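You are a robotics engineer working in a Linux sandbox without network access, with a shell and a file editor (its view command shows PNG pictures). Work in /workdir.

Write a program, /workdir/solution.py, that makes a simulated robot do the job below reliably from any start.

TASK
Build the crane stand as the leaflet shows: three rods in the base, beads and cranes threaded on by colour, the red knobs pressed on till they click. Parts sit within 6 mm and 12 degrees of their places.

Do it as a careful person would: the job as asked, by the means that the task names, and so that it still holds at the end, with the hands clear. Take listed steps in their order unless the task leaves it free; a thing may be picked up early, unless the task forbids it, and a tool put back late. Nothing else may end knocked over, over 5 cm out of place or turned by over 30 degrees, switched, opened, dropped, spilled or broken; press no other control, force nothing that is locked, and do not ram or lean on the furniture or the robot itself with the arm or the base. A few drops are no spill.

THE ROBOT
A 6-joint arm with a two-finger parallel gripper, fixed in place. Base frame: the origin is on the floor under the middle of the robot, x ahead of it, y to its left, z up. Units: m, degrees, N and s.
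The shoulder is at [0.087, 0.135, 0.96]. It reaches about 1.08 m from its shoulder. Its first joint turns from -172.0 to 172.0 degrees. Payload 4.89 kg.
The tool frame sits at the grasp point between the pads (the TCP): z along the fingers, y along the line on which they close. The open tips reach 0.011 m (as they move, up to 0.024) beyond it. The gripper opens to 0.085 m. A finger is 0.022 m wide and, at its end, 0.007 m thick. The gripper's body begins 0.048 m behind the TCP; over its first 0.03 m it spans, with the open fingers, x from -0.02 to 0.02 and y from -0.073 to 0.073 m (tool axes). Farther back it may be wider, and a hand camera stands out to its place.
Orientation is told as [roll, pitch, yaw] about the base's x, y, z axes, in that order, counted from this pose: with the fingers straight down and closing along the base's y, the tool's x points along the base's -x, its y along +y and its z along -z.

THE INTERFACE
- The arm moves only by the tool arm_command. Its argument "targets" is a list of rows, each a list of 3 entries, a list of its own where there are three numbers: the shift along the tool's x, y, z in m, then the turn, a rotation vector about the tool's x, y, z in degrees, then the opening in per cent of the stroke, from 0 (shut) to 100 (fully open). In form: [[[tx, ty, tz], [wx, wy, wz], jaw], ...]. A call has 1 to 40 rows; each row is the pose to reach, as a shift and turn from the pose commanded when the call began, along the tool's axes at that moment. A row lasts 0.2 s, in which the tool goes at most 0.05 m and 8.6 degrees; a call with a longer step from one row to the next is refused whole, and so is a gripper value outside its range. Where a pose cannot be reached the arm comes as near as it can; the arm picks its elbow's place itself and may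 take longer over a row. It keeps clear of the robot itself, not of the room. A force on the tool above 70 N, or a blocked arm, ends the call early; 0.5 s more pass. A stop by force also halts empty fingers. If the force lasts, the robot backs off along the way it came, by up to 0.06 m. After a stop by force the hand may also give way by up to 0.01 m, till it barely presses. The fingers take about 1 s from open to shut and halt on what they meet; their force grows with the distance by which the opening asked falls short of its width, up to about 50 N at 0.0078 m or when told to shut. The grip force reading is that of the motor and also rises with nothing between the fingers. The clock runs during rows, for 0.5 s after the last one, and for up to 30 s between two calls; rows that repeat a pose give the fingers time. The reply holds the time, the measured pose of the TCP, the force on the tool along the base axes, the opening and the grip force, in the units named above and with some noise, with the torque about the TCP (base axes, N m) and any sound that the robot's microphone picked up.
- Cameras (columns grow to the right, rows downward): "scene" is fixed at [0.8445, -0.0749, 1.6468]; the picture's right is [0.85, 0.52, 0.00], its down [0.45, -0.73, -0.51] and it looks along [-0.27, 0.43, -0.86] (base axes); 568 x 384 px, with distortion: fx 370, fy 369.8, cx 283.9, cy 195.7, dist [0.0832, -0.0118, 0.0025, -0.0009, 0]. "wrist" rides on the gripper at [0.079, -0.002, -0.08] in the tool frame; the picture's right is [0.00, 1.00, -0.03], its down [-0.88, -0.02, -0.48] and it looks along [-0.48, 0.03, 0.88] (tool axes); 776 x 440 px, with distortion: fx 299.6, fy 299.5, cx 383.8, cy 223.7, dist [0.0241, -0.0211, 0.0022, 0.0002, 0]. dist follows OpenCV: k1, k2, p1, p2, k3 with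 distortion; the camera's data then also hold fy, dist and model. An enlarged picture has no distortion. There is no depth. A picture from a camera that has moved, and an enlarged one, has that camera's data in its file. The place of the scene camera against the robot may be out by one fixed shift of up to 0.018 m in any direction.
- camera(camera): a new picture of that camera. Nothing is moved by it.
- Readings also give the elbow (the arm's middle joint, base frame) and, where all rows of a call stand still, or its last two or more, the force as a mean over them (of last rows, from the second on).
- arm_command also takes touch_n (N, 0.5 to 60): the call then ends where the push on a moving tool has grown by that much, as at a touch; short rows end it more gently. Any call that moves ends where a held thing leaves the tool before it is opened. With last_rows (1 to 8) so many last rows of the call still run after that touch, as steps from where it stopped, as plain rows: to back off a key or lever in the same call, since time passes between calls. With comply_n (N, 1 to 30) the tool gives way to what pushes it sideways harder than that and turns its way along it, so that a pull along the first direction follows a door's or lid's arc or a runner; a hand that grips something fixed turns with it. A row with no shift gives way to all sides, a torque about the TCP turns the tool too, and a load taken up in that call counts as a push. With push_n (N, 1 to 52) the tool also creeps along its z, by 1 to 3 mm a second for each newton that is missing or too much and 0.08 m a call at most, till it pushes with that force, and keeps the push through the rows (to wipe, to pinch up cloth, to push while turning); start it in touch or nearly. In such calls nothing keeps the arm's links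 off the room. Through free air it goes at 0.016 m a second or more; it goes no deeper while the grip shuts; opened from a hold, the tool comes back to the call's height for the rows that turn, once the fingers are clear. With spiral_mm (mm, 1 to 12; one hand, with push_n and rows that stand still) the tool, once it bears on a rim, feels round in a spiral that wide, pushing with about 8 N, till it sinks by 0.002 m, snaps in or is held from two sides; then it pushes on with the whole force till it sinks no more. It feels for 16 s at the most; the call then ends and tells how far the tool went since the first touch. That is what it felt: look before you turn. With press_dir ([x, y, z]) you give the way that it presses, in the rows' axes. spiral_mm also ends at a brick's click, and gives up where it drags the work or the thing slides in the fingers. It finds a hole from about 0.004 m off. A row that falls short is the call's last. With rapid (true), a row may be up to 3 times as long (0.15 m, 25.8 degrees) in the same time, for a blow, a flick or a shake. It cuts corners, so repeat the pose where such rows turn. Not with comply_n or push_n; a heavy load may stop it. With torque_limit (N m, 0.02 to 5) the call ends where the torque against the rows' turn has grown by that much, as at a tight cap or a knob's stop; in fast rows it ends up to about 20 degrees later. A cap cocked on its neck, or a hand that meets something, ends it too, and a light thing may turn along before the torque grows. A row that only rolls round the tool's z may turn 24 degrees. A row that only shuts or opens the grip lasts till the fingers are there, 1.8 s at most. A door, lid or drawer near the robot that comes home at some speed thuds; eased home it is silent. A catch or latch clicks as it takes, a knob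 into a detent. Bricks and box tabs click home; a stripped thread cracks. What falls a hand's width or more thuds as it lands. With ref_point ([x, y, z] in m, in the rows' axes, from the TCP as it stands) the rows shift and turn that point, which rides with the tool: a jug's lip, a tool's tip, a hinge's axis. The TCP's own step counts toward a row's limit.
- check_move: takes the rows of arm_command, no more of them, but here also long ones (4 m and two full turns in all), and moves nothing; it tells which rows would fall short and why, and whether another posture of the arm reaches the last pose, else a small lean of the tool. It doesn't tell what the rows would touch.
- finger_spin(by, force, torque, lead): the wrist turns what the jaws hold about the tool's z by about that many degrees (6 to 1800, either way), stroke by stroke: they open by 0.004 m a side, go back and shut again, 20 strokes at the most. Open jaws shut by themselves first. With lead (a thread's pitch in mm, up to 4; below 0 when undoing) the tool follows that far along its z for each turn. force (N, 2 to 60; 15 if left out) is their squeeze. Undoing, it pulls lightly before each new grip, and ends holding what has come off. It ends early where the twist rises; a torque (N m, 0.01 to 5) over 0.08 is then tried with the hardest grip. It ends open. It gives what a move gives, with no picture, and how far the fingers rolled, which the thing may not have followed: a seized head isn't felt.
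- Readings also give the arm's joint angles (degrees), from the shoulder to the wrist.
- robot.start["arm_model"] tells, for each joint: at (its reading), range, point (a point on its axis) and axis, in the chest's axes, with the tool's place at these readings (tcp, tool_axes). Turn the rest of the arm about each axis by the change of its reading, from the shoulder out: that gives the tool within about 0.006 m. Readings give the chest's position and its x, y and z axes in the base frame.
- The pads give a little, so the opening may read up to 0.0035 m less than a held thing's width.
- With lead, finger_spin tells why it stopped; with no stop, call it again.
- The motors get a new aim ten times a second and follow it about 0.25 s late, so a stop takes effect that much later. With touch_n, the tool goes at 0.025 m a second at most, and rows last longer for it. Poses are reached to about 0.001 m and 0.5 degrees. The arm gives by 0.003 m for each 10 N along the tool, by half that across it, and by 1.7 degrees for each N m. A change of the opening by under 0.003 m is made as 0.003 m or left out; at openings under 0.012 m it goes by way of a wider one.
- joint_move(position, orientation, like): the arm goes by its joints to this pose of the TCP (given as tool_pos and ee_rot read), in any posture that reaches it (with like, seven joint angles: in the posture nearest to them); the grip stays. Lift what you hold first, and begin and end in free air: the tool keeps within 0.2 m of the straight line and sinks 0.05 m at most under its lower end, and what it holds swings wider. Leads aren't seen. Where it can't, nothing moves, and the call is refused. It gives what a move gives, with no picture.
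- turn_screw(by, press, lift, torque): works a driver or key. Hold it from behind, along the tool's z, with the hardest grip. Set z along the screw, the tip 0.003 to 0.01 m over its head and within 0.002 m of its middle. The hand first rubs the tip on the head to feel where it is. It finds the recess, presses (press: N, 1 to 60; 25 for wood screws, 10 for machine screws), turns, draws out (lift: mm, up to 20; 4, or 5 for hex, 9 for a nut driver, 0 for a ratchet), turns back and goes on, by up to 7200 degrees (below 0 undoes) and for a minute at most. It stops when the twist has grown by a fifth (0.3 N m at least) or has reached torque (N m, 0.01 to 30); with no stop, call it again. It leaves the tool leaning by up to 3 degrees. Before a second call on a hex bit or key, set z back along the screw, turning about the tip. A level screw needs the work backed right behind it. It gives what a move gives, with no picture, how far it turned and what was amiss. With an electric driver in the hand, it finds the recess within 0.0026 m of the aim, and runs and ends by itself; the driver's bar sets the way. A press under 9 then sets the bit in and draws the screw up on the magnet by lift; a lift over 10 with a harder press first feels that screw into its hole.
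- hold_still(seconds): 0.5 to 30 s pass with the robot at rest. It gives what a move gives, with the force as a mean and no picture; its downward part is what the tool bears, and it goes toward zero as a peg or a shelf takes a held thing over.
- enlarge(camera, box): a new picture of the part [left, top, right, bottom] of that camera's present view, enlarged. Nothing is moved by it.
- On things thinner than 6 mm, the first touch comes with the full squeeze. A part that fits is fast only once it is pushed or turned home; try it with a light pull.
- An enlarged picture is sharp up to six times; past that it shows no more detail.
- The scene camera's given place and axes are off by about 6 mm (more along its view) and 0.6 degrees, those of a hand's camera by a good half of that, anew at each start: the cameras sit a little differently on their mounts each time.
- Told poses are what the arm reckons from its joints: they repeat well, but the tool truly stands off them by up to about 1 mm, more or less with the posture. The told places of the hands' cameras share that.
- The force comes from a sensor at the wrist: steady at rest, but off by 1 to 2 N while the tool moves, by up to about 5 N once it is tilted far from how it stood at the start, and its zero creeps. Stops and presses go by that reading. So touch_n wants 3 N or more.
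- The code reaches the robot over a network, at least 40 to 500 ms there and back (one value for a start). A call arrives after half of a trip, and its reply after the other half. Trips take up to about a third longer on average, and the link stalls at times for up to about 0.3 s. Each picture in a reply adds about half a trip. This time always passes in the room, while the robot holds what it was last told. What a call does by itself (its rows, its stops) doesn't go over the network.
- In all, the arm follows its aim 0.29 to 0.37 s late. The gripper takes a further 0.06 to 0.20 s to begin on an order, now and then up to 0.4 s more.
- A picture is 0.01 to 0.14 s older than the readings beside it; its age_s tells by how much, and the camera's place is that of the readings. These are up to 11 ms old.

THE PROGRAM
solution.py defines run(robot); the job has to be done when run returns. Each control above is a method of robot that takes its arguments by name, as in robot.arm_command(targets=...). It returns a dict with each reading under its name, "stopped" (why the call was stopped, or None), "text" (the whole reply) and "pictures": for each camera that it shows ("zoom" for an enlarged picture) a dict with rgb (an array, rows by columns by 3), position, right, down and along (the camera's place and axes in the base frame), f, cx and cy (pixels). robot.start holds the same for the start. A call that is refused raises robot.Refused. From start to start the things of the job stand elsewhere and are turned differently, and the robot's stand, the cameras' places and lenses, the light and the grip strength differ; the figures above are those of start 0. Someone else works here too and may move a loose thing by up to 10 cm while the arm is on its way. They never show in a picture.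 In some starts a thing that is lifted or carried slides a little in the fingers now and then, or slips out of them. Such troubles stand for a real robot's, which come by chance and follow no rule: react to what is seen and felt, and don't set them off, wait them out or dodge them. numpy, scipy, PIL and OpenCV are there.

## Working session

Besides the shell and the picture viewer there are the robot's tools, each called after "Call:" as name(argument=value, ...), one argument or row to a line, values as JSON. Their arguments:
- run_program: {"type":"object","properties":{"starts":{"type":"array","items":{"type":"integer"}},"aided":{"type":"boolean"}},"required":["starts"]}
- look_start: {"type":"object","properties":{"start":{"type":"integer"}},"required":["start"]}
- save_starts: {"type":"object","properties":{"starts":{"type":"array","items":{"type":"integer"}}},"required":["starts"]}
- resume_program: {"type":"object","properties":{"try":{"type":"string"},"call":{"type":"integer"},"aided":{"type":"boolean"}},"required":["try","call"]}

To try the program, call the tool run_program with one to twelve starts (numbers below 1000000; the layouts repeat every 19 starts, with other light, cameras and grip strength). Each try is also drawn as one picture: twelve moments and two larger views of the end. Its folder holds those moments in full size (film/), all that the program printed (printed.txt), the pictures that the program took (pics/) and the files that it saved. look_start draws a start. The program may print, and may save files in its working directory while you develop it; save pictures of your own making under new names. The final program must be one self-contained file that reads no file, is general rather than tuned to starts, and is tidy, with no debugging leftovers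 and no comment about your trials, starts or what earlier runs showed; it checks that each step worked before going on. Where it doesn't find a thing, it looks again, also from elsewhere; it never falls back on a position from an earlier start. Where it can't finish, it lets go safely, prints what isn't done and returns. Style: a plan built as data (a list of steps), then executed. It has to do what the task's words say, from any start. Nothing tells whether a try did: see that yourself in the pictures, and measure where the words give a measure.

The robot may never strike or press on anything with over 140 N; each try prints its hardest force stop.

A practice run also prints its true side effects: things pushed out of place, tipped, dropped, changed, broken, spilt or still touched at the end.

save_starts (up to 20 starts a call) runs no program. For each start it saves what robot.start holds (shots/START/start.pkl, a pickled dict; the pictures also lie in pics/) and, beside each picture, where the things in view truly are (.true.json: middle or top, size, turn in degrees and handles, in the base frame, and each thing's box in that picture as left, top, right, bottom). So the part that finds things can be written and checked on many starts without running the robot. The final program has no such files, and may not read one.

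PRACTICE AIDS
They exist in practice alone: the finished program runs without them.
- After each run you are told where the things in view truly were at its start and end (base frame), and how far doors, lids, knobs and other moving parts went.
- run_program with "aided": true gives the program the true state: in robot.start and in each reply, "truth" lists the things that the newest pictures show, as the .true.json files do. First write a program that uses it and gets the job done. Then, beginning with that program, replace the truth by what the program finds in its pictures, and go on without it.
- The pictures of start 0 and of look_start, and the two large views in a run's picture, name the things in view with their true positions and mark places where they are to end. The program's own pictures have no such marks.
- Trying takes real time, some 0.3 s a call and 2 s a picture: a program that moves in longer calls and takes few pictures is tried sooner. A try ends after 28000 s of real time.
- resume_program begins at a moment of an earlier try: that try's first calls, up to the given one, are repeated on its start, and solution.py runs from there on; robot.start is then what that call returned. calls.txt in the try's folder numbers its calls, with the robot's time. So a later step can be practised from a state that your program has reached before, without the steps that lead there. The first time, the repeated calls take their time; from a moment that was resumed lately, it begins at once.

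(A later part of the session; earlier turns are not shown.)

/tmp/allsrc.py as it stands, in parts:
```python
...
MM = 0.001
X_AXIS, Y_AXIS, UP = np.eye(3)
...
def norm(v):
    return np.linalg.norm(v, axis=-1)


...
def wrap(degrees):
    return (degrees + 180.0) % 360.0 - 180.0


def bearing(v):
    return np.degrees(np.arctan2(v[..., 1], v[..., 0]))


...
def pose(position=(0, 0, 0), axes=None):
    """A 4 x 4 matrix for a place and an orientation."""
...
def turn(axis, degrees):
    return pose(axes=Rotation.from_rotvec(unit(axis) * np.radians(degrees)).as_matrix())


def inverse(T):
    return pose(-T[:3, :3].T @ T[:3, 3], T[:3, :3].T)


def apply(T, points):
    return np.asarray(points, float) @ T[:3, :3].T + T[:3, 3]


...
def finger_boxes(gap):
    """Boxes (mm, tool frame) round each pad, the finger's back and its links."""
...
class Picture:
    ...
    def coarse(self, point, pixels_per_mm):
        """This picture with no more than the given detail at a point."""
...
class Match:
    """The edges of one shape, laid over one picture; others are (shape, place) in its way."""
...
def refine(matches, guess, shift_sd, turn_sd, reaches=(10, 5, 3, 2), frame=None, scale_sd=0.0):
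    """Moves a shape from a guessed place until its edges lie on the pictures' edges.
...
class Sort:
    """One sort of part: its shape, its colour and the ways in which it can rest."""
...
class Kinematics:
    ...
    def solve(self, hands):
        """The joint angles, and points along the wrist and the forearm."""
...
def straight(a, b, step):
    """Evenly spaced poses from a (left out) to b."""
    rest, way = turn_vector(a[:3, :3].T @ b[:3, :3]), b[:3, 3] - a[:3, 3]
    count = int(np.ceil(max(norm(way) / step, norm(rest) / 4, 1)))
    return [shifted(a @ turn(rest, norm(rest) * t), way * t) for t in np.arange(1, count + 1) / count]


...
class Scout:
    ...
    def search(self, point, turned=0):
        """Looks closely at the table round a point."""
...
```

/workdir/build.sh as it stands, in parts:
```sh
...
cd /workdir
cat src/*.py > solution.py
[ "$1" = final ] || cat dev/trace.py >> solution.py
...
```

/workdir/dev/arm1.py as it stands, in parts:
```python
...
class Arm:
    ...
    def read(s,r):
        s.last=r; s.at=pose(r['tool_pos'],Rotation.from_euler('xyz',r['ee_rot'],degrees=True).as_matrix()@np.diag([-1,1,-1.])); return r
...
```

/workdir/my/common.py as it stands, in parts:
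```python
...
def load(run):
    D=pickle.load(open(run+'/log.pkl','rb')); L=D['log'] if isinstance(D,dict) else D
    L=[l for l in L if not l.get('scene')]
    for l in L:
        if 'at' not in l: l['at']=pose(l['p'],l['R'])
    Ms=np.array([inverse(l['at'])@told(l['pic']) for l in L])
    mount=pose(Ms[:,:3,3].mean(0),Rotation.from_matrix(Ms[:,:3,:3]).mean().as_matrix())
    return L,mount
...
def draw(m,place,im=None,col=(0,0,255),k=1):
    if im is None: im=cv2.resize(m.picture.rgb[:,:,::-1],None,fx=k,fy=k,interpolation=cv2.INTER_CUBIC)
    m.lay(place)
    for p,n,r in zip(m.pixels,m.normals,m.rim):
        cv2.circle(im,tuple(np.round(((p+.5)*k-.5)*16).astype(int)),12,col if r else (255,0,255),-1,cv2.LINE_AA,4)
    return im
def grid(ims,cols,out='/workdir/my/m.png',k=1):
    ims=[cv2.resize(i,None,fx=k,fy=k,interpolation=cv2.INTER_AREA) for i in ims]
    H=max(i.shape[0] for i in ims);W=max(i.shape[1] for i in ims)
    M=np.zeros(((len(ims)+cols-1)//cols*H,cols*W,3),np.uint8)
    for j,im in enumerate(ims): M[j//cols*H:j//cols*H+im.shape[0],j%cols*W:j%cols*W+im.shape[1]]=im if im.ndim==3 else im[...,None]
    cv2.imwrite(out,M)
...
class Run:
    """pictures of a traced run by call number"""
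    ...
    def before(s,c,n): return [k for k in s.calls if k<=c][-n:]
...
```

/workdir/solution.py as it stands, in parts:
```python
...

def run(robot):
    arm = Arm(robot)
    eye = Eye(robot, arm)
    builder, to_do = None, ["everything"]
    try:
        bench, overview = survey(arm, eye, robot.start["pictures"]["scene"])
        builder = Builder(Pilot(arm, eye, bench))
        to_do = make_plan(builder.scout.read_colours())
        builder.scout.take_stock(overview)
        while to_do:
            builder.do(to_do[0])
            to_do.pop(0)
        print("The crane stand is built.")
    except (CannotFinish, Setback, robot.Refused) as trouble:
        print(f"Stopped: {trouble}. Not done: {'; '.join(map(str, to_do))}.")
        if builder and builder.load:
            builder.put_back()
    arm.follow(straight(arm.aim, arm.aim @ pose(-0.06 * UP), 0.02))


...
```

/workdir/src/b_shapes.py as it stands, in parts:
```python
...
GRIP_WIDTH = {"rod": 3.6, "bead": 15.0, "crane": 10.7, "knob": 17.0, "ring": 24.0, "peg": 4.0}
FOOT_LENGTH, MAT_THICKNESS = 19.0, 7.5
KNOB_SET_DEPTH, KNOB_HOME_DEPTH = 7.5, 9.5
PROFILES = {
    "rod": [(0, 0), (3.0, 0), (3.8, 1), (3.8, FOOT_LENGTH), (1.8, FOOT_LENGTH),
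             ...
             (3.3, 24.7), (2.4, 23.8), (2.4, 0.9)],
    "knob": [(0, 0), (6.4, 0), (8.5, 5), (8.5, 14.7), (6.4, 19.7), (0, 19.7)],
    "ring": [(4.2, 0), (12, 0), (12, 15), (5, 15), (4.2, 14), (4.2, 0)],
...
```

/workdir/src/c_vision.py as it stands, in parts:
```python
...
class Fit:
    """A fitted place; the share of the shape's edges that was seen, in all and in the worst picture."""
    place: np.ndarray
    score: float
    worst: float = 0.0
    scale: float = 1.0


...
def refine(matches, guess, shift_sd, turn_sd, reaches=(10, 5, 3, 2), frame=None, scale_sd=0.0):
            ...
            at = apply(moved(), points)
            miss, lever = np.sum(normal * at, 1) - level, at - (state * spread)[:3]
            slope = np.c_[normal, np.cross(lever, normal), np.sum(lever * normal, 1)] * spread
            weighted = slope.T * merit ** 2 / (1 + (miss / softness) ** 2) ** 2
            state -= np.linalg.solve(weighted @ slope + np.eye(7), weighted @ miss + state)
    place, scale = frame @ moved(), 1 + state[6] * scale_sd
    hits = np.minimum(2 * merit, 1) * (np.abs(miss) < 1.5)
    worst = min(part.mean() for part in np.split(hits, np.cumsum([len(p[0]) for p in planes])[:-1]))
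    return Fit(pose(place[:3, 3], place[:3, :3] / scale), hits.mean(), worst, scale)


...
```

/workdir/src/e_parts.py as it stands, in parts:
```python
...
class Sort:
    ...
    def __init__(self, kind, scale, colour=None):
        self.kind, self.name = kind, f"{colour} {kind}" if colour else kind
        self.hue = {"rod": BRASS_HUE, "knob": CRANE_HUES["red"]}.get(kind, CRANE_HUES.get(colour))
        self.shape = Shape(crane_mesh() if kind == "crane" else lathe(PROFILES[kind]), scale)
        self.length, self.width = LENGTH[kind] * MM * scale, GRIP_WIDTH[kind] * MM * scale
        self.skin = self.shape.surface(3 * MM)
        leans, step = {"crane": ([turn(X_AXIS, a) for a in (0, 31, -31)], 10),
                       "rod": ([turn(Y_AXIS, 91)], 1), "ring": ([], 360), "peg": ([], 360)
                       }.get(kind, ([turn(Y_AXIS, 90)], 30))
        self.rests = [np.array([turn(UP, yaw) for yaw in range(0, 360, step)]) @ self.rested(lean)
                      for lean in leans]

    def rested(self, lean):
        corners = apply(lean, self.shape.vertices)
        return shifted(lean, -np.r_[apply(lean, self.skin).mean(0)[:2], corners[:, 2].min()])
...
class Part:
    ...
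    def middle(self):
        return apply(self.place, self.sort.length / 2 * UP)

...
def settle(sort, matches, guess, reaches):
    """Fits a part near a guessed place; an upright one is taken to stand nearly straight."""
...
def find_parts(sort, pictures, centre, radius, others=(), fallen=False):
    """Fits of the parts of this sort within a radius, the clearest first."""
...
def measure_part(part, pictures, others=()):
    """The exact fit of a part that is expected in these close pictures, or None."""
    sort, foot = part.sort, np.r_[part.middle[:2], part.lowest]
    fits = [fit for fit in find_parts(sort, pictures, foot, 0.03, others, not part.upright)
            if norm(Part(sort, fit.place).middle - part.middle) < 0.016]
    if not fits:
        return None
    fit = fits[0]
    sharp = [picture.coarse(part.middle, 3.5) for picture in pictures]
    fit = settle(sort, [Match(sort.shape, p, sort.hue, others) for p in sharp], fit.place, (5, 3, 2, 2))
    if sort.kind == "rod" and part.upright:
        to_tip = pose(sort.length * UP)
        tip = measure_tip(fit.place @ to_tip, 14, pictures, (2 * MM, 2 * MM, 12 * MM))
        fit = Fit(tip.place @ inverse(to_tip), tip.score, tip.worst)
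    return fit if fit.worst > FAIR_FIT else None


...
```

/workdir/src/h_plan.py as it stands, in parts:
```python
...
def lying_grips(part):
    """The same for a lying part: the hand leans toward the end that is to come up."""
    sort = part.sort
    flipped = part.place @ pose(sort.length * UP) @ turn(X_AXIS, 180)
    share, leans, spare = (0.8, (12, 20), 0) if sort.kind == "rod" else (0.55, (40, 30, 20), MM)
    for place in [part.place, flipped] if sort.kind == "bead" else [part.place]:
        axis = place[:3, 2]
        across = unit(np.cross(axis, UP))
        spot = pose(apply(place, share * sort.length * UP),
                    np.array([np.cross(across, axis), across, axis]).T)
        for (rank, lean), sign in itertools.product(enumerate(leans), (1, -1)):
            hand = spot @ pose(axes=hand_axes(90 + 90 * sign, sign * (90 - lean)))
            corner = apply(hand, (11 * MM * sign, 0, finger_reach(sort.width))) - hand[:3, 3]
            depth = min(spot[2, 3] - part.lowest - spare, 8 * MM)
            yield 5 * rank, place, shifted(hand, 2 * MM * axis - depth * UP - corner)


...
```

View /workdir/my/m.png

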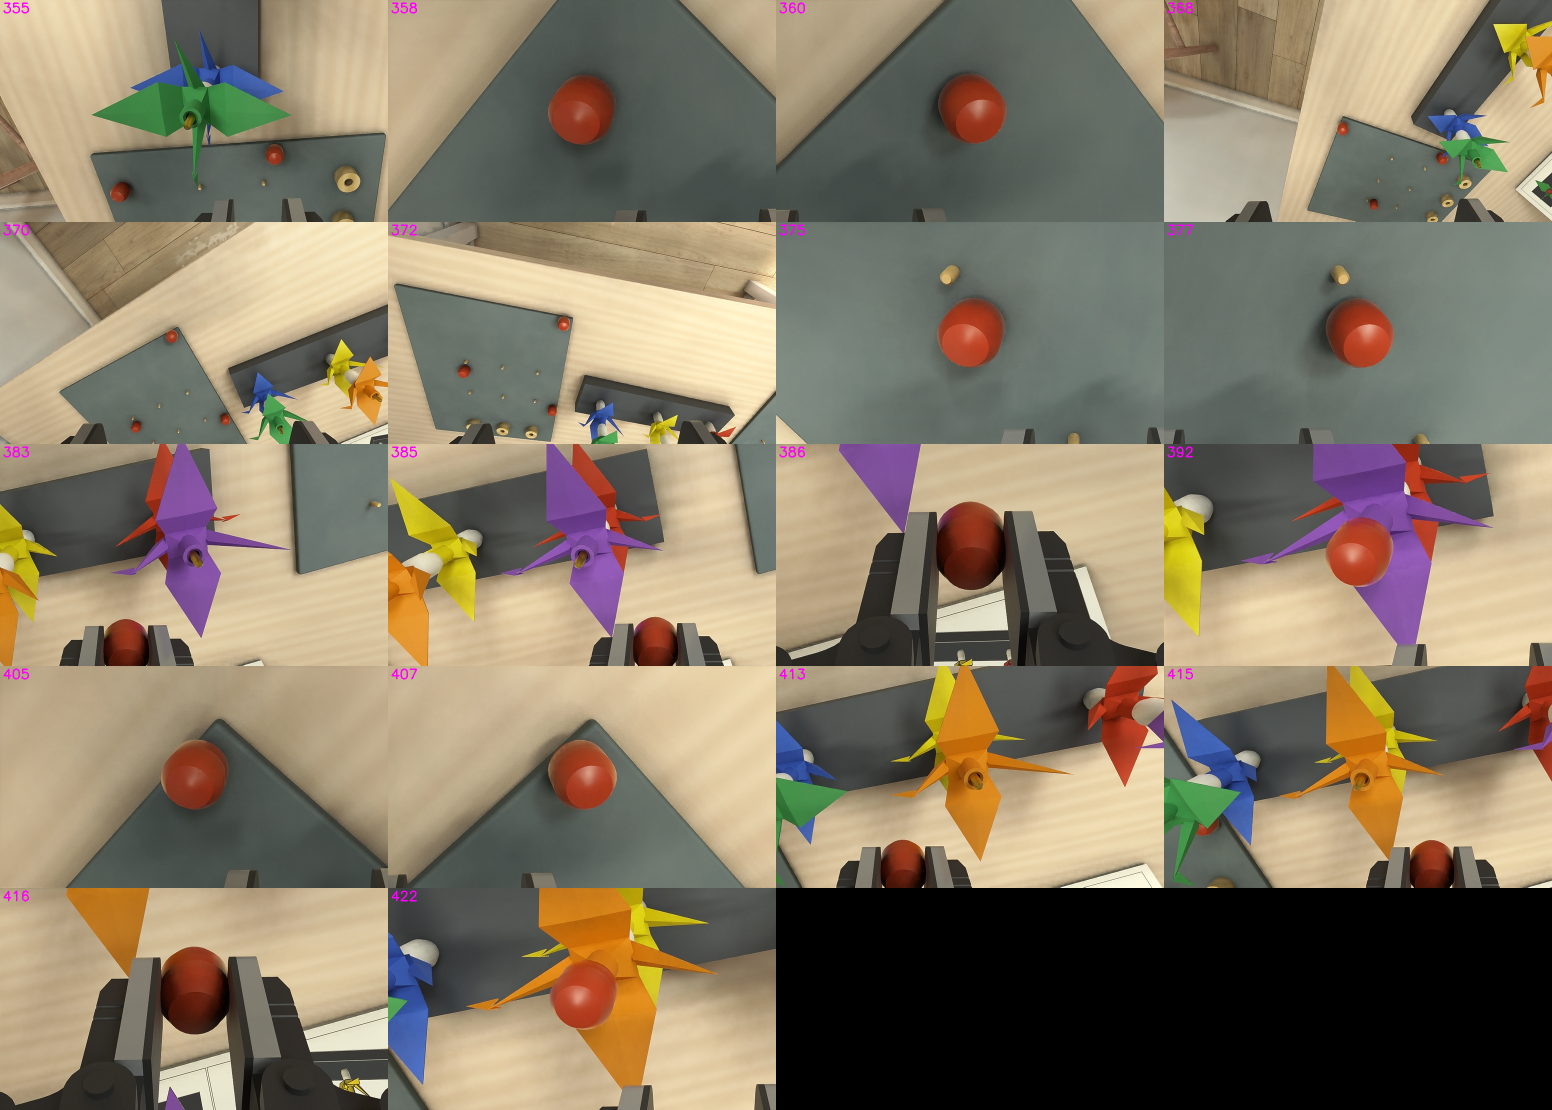

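```bash
cd /workdir && cat > my/t1.py <<'E'
exec(open('/workdir/my/common.py').read())
r=Run('012_start0')
sort=Sort('crane',1.049,'green'); place=pose((.6805,.3048,.860))@turn(UP,-48.6)
cloud=apply(place,sort.skin)
cam=r.mount[:3,3]/MM
body=np.array([[(-20, -45, -78), (20, 45, -48)], [(-57, -45, -160), (45, 45, -78)],[(40, -22, -135), (cam[0], 22, -78)], [cam - 20, cam + 20]])
for c in range(352,372):
    n,k,e=r.L[c-1]
    if n!='arm_command': continue
    at,gap=r.state[c-1]; gap=max(gap,r.state[c][1]); out=[]
    for row in k['targets']:
        hand=at@pose(row[0],Rotation.from_rotvec(row[1],degrees=True).as_matrix())
        boxes=np.concatenate([finger_boxes(gap),body])*MM; m,h=boxes.mean(1),np.diff(boxes,axis=1)[:,0]/2
        loc=apply(inverse(hand),cloud)
        d=norm(np.maximum(np.abs(loc[:,None]-m)-h,0)); i,j=np.unravel_index(d.argmin(),d.shape)
        bones=r.arm.kinematics.solve(hand)[1][0]
        out.append((d.min()*1000,j,loc[i]*1000,hand[:3,3]*1000,norm(cloud[:,None]-bones).min()*1000))
    o=min(out,key=lambda o:o[0]); print(c,len(out),'gap %.0f'%(gap*1000),'min %.1f box %d'%o[:2],o[2].round(),o[3].round(),'bone %.0f'%min(x[4] for x in out),'end',np.array(e['tool_pos'])*1000,e['ee_rot'],e['force'])
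print(r.L[364][2]['stopped'])
E
python my/t1.py; grep -n "base" runs/012_start0/printed.txt | head -2
```

```text
352 2 gap 19 min 0.0 box 4 [ 11. -15.  21.] [681. 306. 898.] bone 176 end [680.7 305.7 897.5] [-0.3, -1.4, -48.7] [-0.1, -0.4, 0.1]
353 4 gap 19 min 0.8 box 0 [ 9. 17. 25.] [681. 306. 904.] bone 183 end [681.  305.7 941.6] [-0.3, -1.4, -48.7] [0.1, -0.2, -0.2]
354 3 gap 19 min 31.5 box 4 [-21. -18.  54.] [701. 310. 954.] bone 234 end [719.9 313.4 966.1] [-0.3, -1.4, -48.7] [-0.2, -0.9, -0.4]
356 2 gap 28 min 44.5 box 4 [-11. -35.  66.] [720. 313. 966.] bone 250 end [719.7 313.4 966.2] [0.2, -1.5, -48.7] [-0.1, -0.4, 0.0]
357 14 gap 28 min 9.8 box 0 [17. 17. 31.] [711. 255. 929.] bone 146 end [700.8 172.4 817.6] [0.0, -0.3, 0.0] [-0.1, -0.1, -0.1]
359 4 gap 28 min 54.3 box 3 [ -8. 119. -75.] [701. 154. 818.] bone 160 end [700.1 102.4 817.2] [0.0, -0.3, 0.0] [-0.2, -0.2, -0.2]
361 3 gap 28 min 70.4 box 3 [ 39. 132. -83.] [680. 138. 805.] bone 167 end [680.4 136.9 804.7] [0.0, -0.3, 0.0] [-0.2, -0.8, 0.2]
362 9 gap 28 min 71.3 box 3 [ 40. 132. -86.] [680. 137. 801.] bone 155 end [680.1 137.1 779.2] [0.0, -0.3, 0.0] [0.1, -0.4, 0.4]
363 2 gap 28 min 76.7 box 3 [  34.  134. -107.] [680. 137. 779.] bone 155 end [680.2 137.2 779.3] [-0.3, 0.2, 0.0] [0.0, -0.8, 0.6]
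364 7 gap 18 min 71.7 box 3 [ 40. 132. -74.] [680. 137. 814.] bone 156 end [680.  137.1 822.5] [-0.3, 0.2, 0.0] [0.0, -0.6, -0.8]
365 26 gap 18 min 15.2 box 2 [-26.  55.  -9.] [622. 211. 879.] bone 184 end [634.9 176.8 867.5] [0.0, 0.2, 4.5] [0.3, -0.7, -0.4]
366 2 gap 85 min 18.2 box 2 [-13.  92. -20.] [635. 177. 868.] bone 187 end [634.6 177.1 867.6] [0.0, 0.2, 4.5] [0.0, -1.0, -0.7]
367 9 gap 85 min 21.9 box 2 [-15.  90. -12.] [631. 179. 875.] bone 193 end [ 543.1  217.2 1041. ] [0.3, -11.9, -23.1] [0.0, -0.9, 0.3]
369 10 gap 85 min 160.7 box 0 [-36.  85. 166.] [ 545.  215. 1041.] bone 360 end [ 588.8  164.5 1053.5] [-0.1, -2.1, 17.2] [-0.5, -0.2, -0.1]
371 10 gap 85 min 175.1 box 0 [-76.  85. 169.] [ 588.  162. 1053.] bone 370 end [ 579.1   93.4 1041.1] [0.1, -12.0, 57.1] [-0.2, 0.6, 0.0]
stopped in row 9: the held thing left the tool; the commanded pose is now the measured one
2:[17 3s] base score 0.99/0.98 at [602.39 393.17 767.07] lean 0.0 yaw 131.2 1.0483088259290028
```

```bash
cd /workdir && cat >> my/t1.py <<'E'
print('---')
for c in (357,365):
    n,k,e=r.L[c-1]; at,gap=r.state[c-1]; prev=at
    for row in k['targets'][:14]:
        nxt=at@pose(row[0],Rotation.from_rotvec(row[1],degrees=True).as_matrix()); best=[]
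        for hand in straight(prev,nxt,.002):
            boxes=np.concatenate([finger_boxes(gap),body])*MM; m,h=boxes.mean(1),np.diff(boxes,axis=1)[:,0]/2
            d=norm(np.maximum(np.abs(apply(inverse(hand),cloud)[:,None]-m)-h,0)); best.append(d.min())
        print(c,(nxt[:3,3]*1000).round(),'%.1f'%(min(best)*1000)); prev=nxt
    print(r.L[c-2][2].get('clock'),e['clock'])
E
python my/t1.py | sed -n '/---/,$p'
```

```text
---
357 [719. 309. 963.] 40.4
357 [717. 296. 955.] 30.6
357 [715. 277. 943.] 20.7
357 [711. 255. 929.] 9.8
357 [708. 232. 914.] 7.1
357 [705. 209. 900.] 12.1
357 [702. 191. 888.] 27.0
357 [700. 178. 879.] 32.6
357 [700. 173. 876.] 37.4
357 [700. 173. 876.] 39.2
357 [700. 173. 861.] 35.7
357 [700. 173. 832.] 35.7
357 [700. 173. 816.] 35.7
357 [700. 173. 816.] 35.7
686.8 690.5
365 [672. 135. 830.] 71.8
365 [658. 132. 845.] 72.0
365 [651. 131. 853.] 74.2
365 [651. 131. 853.] 75.6
365 [650. 134. 854.] 72.9
365 [647. 141. 856.] 65.1
365 [642. 154. 860.] 52.8
365 [637. 170. 865.] 37.3
365 [630. 189. 871.] 22.4
365 [622. 211. 879.] 15.2
365 [613. 235. 886.] 13.4
365 [604. 261. 894.] 20.5
365 [595. 286. 903.] 27.5
365 [585. 312. 911.] 32.0
701.3 703.9
```

```bash
cd /workdir && cat > my/t2.py <<'E'
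exec(open('/workdir/my/common.py').read())
r=Run('012_start0')
sort=Sort('crane',1.049,'green'); place=pose((.6805,.3048,.852))@turn(UP,-48.8)
ims=[]
for c in (355,368,370,415):
    P=r(c); M=[Match(sort.shape,p.coarse(place[:3,3],2),sort.hue) for p in P]
    fits=[refine(M,place@turn(UP,a),2*MM,(1,1,10),(7,4,2,2)) for a in range(0,360,12)]
    f=max(fits,key=lambda f:f.score); print(c,f.score,wrap(bearing(f.place[:3,0])+48.8)); ims.append(draw(Match(sort.shape,P[0]),f.place))
grid(ims,2)
E
python my/t2.py
```

```text
355 0.80290264 -0.08653797765677496
368 0.79793847 -0.2078714165711233
370 0.7466196 -0.04114663631131066
415 0.83368236 95.01532528709924
```

```bash
cd /workdir && sed -i 's/,.860))/,.852))/; s/range(352,372)/range(372,416)/; s/for c in (357,365)/for c in ()/' my/t1.py && python my/t1.py | awk '$6<45' | cut -c1-170
```

```text
382 31 gap 18 min 27.5 box 0 [13. 18. 51.] [674. 324. 950.] bone 234 end [560.3 461.7 953.3] [0.3, 0.5, 29.9] [0.4, -0.4, -0.3]
404 20 gap 28 min 28.3 box 3 [ 27.  92. -62.] [667. 178. 817.] bone 152 end [666.3 177.4 817. ] [0.0, 0.2, -0.1] [-0.2, -0.7, -0.1]
412 21 gap 18 min 18.1 box 0 [-27.   3.  30.] [615. 258. 909.] bone 186 end [637.8 372.7 951.8] [-0.1, 0.1, 29.9] [0.2, -0.4, -0.3]
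414 5 gap 18 min 43.7 box 5 [  5. -52.  53.] [632. 382. 952.] bone 241 end [603.4 433.7 951.8] [-0.1, 0.1, 29.9] [0.5, -0.5, 0.0]
---
```

```bash
cd /workdir && sed -i 's/for c in ()/for c in (374,404,412)/; s/\[:14\]/[:]/' my/t1.py && python my/t1.py | sed -n '/---/,$p' | tr -d '[]' | awk 'NF<4 || $5<50' | tr '\n' ';'; cat > my/t2.py <<'E'
exec(open('/workdir/my/common.py').read())
r=Run('012_start0')
sort=Sort('crane',1.049,'green'); place=pose((.6805,.3048,.852))@turn(UP,-48.8)
for c in (372,413,415,422):
    P=r(c); M=[Match(sort.shape,p.coarse(place[:3,3],2),sort.hue) for p in P]
    fits=[refine(M,place@turn(UP,a),1*MM,(1,1,10),(7,4,2,2)) for a in range(0,360,12)]
    for f in sorted(fits,key=lambda f:-f.score)[:3]: print(c,f.score,wrap(bearing(f.place[:3,0])+48.8))
E
python my/t2.py
```

```text
---;722.4 725.8;404 568. 204. 844. 49.5;404 580. 178. 830. 46.9;404 610. 161. 818. 45.3;404 647. 172. 817. 33.3;404 667. 178. 817. 28.3;404 667. 178. 817. 28.3;773.6 778.6;412 617. 165. 867. 45.7;412 616. 185. 876. 36.7;412 616. 208. 886. 30.4;412 616. 233. 897. 24.8;412 615. 258. 909. 17.8;412 615. 283. 920. 17.0;412 614. 306. 930. 20.6;412 614. 326. 939. 33.1;412 614. 342. 946. 32.0;412 614. 352. 951. 33.3;412 614. 356. 953. 37.9;412 614. 356. 953. 39.4;412 626. 364. 953. 37.4;412 639. 372. 953. 37.5;412 639. 372. 953. 38.0;789.4 794.5;372 0.8423462 179.5499270735064
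372 0.8188637 179.7815361156691
372 0.8181347 -0.3636938100899272
413 0.94008625 94.90466402994963
413 0.9359752 94.9756581936287
413 0.93464357 95.03064422305704
415 0.8303531 95.08517514772751
415 0.82411164 95.0422631195832
415 0.81888956 94.99898928319726
422 0.44175646 48.16634483627681
422 0.42185935 -120.99267143868032
422 0.3387323 59.879997279147204
```

```bash
cd /workdir && python - <<'E'
import pickle
s,L=pickle.load(open('runs/012_start0/calls.pkl','rb'))
calls=[(i+1,k) for i,(n,k,e) in enumerate(L) if 373<=i+1<=414 and n=='arm_command']
open('solution.py','w').write('CALLS='+repr(calls)+'''
def run(robot):
    last=None
    for i,k in CALLS:
        r=robot.arm_command(**k)
        t=robot.camera(camera="scene").get("truth")
        t=t["things"] if isinstance(t,dict) else t
        g=[str({a:b for a,b in x.items() if a in("middle","turn","top","turn_deg","yaw")}) for x in t if "green" in x["name"]]
        if i==373: print([x for x in t if "green" in x["name"]])
        if g!=last: print(i,r["tool_pos"],r["stopped"],g)
        last=g
''')
E
head -c 600 shots/0/pics/000_scene.true.json; sed -n '372,373p' runs/012_start0/calls.txt
```

```text
{"time_s": 0.0, "things": [{"name": "slate crane base", "centre": [0.603, 0.394, 0.754], "size": [0.316, 0.074, 0.028], "yaw": -49.0, "tilt": 0, "foot_top_z": [0.74, 0.768], "box": [273, 142, 321, 247]}, {"name": "brass rod", "centre": [0.834, 0.298, 0.822], "size": [0.008, 0.008, 0.147], "yaw": -14.0, "tilt": 0, "foot_top_z": [0.748, 0.895], "box": [354, 237, 368, 262]}, {"name": "white paper bead", "centre": [0.732, 0.181, 0.761], "size": [0.016, 0.016, 0.026], "yaw": -123.0, "tilt": 0, "foot_top_z": [0.748, 0.774], "box": [294, 274, 300, 283]}, {"name": "small red crane", "centre": [0.491, 372 714.8 s enlarge
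373 722.4 s arm_command
```

```bash
cd /workdir && sed -i 's/"middle","turn"/"centre","tilt"/' solution.py && tail -c 500 solution.py
```

```text
.6269736675678635e-06], 16.03295851420828]]})]
def run(robot):
    last=None
    for i,k in CALLS:
        r=robot.arm_command(**k)
        t=robot.camera(camera="scene").get("truth")
        t=t["things"] if isinstance(t,dict) else t
        g=[str({a:b for a,b in x.items() if a in("centre","tilt","top","turn_deg","yaw")}) for x in t if "green" in x["name"]]
        if i==373: print([x for x in t if "green" in x["name"]])
        if g!=last: print(i,r["tool_pos"],r["stopped"],g)
        last=g
```

Call:
resume_program(
  try="012_start0",
  call=372,
  aided=true,
)

```text
start 0: the program ran to its end; ended at 795 s after 66 calls; force stops 0; side effects: crane knob0 is still touched; picture: runs/013_start0/film.png
truly, at the start (base frame, m): slate crane base middle [0.603, 0.394, 0.754], turned -49.0 degrees; brass rod middle [0.834, 0.298, 0.822], turned -14.0 degrees; white paper bead middle [0.732, 0.181, 0.761], turned -123.0 degrees; small red crane middle [0.491, 0.753, 0.764], turned -126.0 degrees; white paper bead middle [0.725, 0.106, 0.761], turned 120.0 degrees; small purple crane middle [0.431, 0.646, 0.772], turned 47.0 degrees; brass rod middle [0.88, 0.265, 0.822], turned 66.0 degrees; white paper bead middle [0.799, 0.14, 0.761], turned -20.0 degrees; small yellow crane middle [0.362, 0.571, 0.772], turned 47.0 degrees; white paper bead middle [0.785, 0.221, 0.761], turned 8.0 degrees; small orange crane middle [0.292, 0.496, 0.772], turned 47.0 degrees; brass rod middle [0.93, 0.249, 0.822], turned 76.0 degrees; white paper bead middle [0.815, 0.105, 0.761], turned -147.0 degrees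; small blue crane middle [0.274, 0.652, 0.772], turned 47.0 degrees; white paper bead middle [0.898, 0.152, 0.761], turned -79.0 degrees; small green crane middle [0.204, 0.577, 0.772], turned 47.0 degrees
truly, at the end (base frame, m): slate crane base middle [0.603, 0.394, 0.754], turned -49.0 degrees; white paper bead middle [0.68, 0.305, 0.781], turned -89.0 degrees; small red crane middle [0.526, 0.483, 0.818], turned 132.0 degrees; white paper bead middle [0.603, 0.394, 0.781], turned 123.0 degrees; small purple crane middle [0.525, 0.483, 0.876], turned -49.0 degrees; brass rod middle [0.603, 0.394, 0.822], turned 79.0 degrees; white paper bead middle [0.68, 0.305, 0.839], turned -2.0 degrees; small yellow crane middle [0.603, 0.394, 0.818], turned -48.0 degrees; white paper bead middle [0.525, 0.482, 0.839], turned 41.0 degrees; small orange crane middle [0.603, 0.395, 0.876], turned -49.0 degrees; brass rod middle [0.681, 0.306, 0.822], turned 91.0 degrees; white paper bead middle [0.603, 0.394, 0.839], turned -165.0 degrees; small blue crane middle [0.681, 0.306, 0.818], turned -50.0 degrees; white paper bead middle [0.525, 0.482, 0.781], turned -32.0 degrees; small green crane middle [0.681, 0.306, 0.876], turned -1.0 degrees; red end knob middle [0.604, 0.434, 0.931], turned -121.0 degrees
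[{'name': 'small green crane', 'centre': [0.68, 0.306, 0.876], 'size': [0.083, 0.108, 0.047], 'yaw': -49.0, 'tilt': 0, 'foot_top_z': [0.85, 0.902]}]
373 [0.5792, 0.0938, 1.0411] None ["{'centre': [0.68, 0.306, 0.876], 'yaw': -49.0, 'tilt': 0}"]
397 [0.5258, 0.4826, 0.9308] None ["{'centre': [0.681, 0.306, 0.876], 'yaw': -1.0, 'tilt': 0}"]
```

```bash
cd /workdir && python - <<'E'
import pickle,glob,cv2,numpy as np
s,L=pickle.load(open('runs/012_start0/calls.pkl','rb'))
for c in range(393,404):
    n,k,e=L[c-1]; print(c,len(k['targets']),e['clock'],e['tool_pos'],e['ee_rot'],e['force'],e['finger_gap'],e.get('heard'))
calls=[i+1 for i,(n,k,e) in enumerate(L) if 373<=i+1<=414 and n=='arm_command']
F=sorted(glob.glob('runs/013_start0/pics/*scene.png'))[-len(calls):]
print(len(F),len(calls))
ims=[cv2.resize(cv2.imread(F[calls.index(c)])[60:300,150:400],None,fx=2,fy=2,interpolation=cv2.INTER_CUBIC) for c in (396,397,398)]
cv2.imwrite('my/m.png',np.hstack(ims))
E
```

```text
393 2 757.1 [0.5253, 0.5227, 0.9541] [-0.1, 0.6, 30.4] [0.4, -0.2, 0.1] 0.0 None
394 4 758.7 [0.5258, 0.4828, 0.945] [0.0, 0.2, 46.3] [0.0, -0.3, 0.2] 0.0 None
395 3 760.1 [0.5256, 0.483, 0.9337] [0.0, 0.2, 46.3] [-0.1, -0.5, 0.1] 0.0 None
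396 4 761.7 [0.5251, 0.482, 0.9312] [0.0, 0.2, 46.3] [0.0, -0.6, -0.1] 0.0 None
397 4 763.3 [0.5253, 0.4822, 0.9309] [-0.1, 0.1, 46.3] [-0.1, 0.0, 3.6] 0.0 None
398 4 764.9 [0.5261, 0.4824, 0.9306] [-0.1, 0.0, 46.3] [-0.1, -0.5, 8.0] 0.0 None
399 4 766.5 [0.5251, 0.4833, 0.9301] [-0.1, -0.2, 46.3] [-0.1, -0.3, 13.7] 0.0 None
400 5 768.3 [0.5257, 0.4824, 0.9292] [-0.1, -0.2, 46.3] [0.3, -0.3, 16.4] 0.0 snap
401 4 769.9 [0.5252, 0.4824, 0.9304] [0.0, 0.2, 46.3] [-0.1, -0.6, -0.1] 0.0 None
402 4 771.6 [0.5249, 0.4822, 0.9609] [0.0, 0.2, 46.3] [0.1, -0.5, -0.5] 0.0 None
403 2 773.6 [0.5249, 0.4822, 0.9608] [0.0, 0.2, 46.3] [0.2, -0.5, -0.6] 0.0279 None
33 33
```

View /workdir/my/m.png

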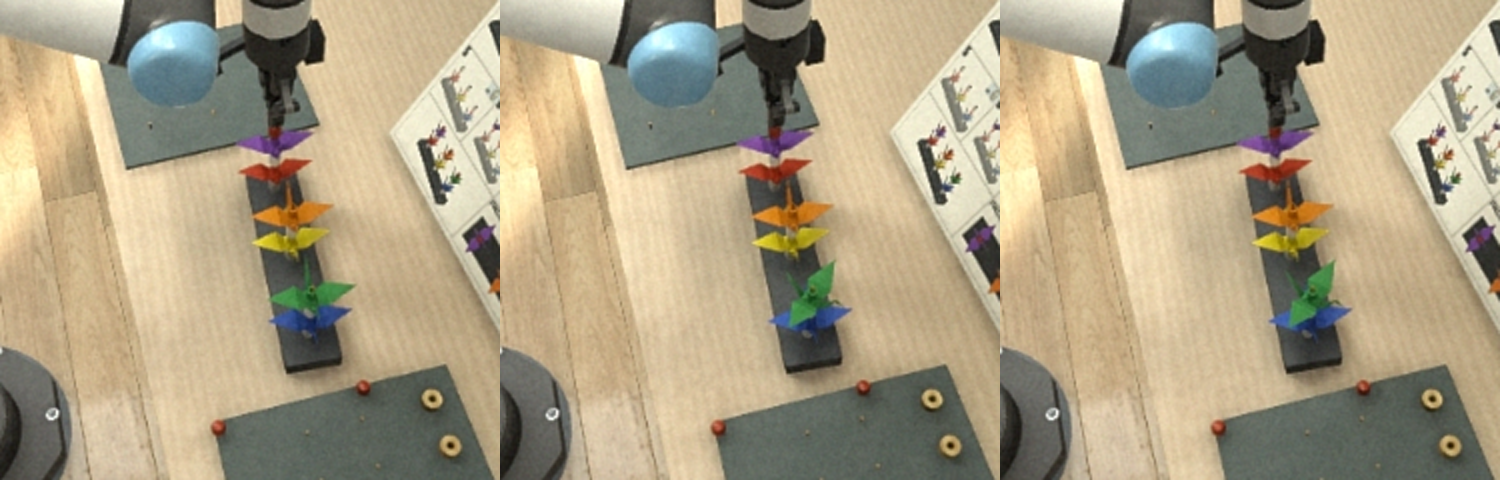

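```bash
cd /workdir && cat > my/ed.py <<'E'
def sub(f,a,b,n=1):
    p='/workdir/'+(f if '/' in f else 'src/'+f); s=open(p).read()
    assert s.count(a)==n,(f,s.count(a),a[:80]); open(p,'w').write(s.replace(a,b))
def between(f,a,z,b):
    p='/workdir/'+(f if '/' in f else 'src/'+f); s=open(p).read()
    assert s.count(a)==1,(f,s.count(a),a[:80]); i=s.index(a); j=s.index(z,i+1) if z else len(s); open(p,'w').write(s[:i]+b+s[j:])
E
cp -r src /tmp/src_v1; python - <<'E'
exec(open('/workdir/my/ed.py').read())
sub('b_shapes.py','KNOB_SET_DEPTH, KNOB_HOME_DEPTH = 7.5, 9.5\n','')
sub('b_shapes.py','FOOT_LENGTH, MAT_THICKNESS = 19.0, 7.5','FOOT_LENGTH, KNOB_SET_DEPTH, MAT_THICKNESS = 19.0, 7.5, 7.5')
sub('b_shapes.py','''"knob": [(0, 0), (6.4, 0),''','''"knob": [(0, 8), (2.4, 8), (2.4, 0.9), (3.3, 0), (6.4, 0),
            ''')
sub('c_vision.py','''    """A fitted place; the share of the shape's edges that was seen, in all and in the worst picture."""
    place: np.ndarray
    score: float
    worst: float = 0.0
    scale: float = 1.0
''','''    """A fitted place. score and worst are the share of the shape's edges that was seen, in
    all and in the worst picture; evidence counts the edges seen against those missed."""
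    place: np.ndarray
    score: float
    worst: float = 0.0
    evidence: float = -np.inf
    scale: float = 1.0
''')
sub('c_vision.py','hits.mean(), worst, scale)','hits.mean(), worst, np.sum(hits - 0.4), scale)')
sub('e_parts.py','''                      for lean in leans]
''','''                      for lean in leans]
        self.end_over_end = pose(self.length * UP) @ turn(X_AXIS, 180)
        self.lookalikes = [pose()] + {"crane": [turn(UP, 180)], "knob": [self.end_over_end]}.get(kind, [])
''')
sub('e_parts.py','''    fit = fits[0]
    sharp = [picture.coarse(part.middle, 3.5) for picture in pictures]
    fit = settle(sort, [Match(sort.shape, p, sort.hue, others) for p in sharp], fit.place, (5, 3, 2, 2))
''','''    sharp = [Match(sort.shape, p.coarse(part.middle, 3.5), sort.hue, others) for p in pictures]
    fit = max((settle(sort, sharp, fits[0].place @ way, (5, 3, 2, 2)) for way in sort.lookalikes),
              key=lambda fit: fit.evidence)
''')
sub('h_plan.py','''    flipped = part.place @ pose(sort.length * UP) @ turn(X_AXIS, 180)
''','''    flipped = part.place @ sort.end_over_end
''')
E
cat > my/t2.py <<'E'
exec(open('/workdir/my/common.py').read())
import re
for run in sys.argv[1:]:
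  r=Run(run); txt=open(r.dir+'/printed.txt').read(); s=float(re.search(r'base score.* ([\d.]+)\n',txt).group(1))
  for m in re.finditer(r'\[(\d+) \d+s\]   measure (\w+ )?(crane|knob) score \S+ at \[(.*?)\] lean (\S+) yaw (\S+)',txt):
    c=int(m.group(1)); sort=Sort(m.group(3),s,m.group(2) and m.group(2).strip()); part=Part(sort,pose(np.array(m.group(4).split(),float)*MM))
    P=r(*r.before(c,2)); fits=find_parts(sort,P,np.r_[part.middle[:2],part.lowest],.03)
    if not fits: print(c,sort.name,'none'); continue
    sharp=[Match(sort.shape,p.coarse(part.middle,3.5),sort.hue) for p in P]
    F=[settle(sort,sharp,fits[0].place@w,(5,3,2,2)) for w in sort.lookalikes]
    print(c,sort.name,['%.2f %.0f yaw %.0f'%(f.score,f.evidence,bearing(f.place[:3,0])) for f in F])
E
python my/t2.py 012_start0
```

```text
150 red crane ['0.81 153 yaw -126', '0.69 110 yaw 54']
170 yellow crane ['0.80 155 yaw 47', '0.69 109 yaw -133']
190 blue crane ['0.81 158 yaw 47', '0.68 103 yaw -133']
282 purple crane ['0.81 160 yaw 47', '0.71 115 yaw -133']
299 purple crane none
320 orange crane ['0.76 140 yaw 47', '0.63 87 yaw -133']
340 green crane ['0.78 148 yaw 47', '0.67 99 yaw -133']
360 knob ['0.94 141 yaw 0', '0.65 92 yaw 5']
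377 knob ['0.93 140 yaw 0', '0.66 95 yaw -2']
407 knob ['0.89 129 yaw -0', '0.62 81 yaw -0']
```

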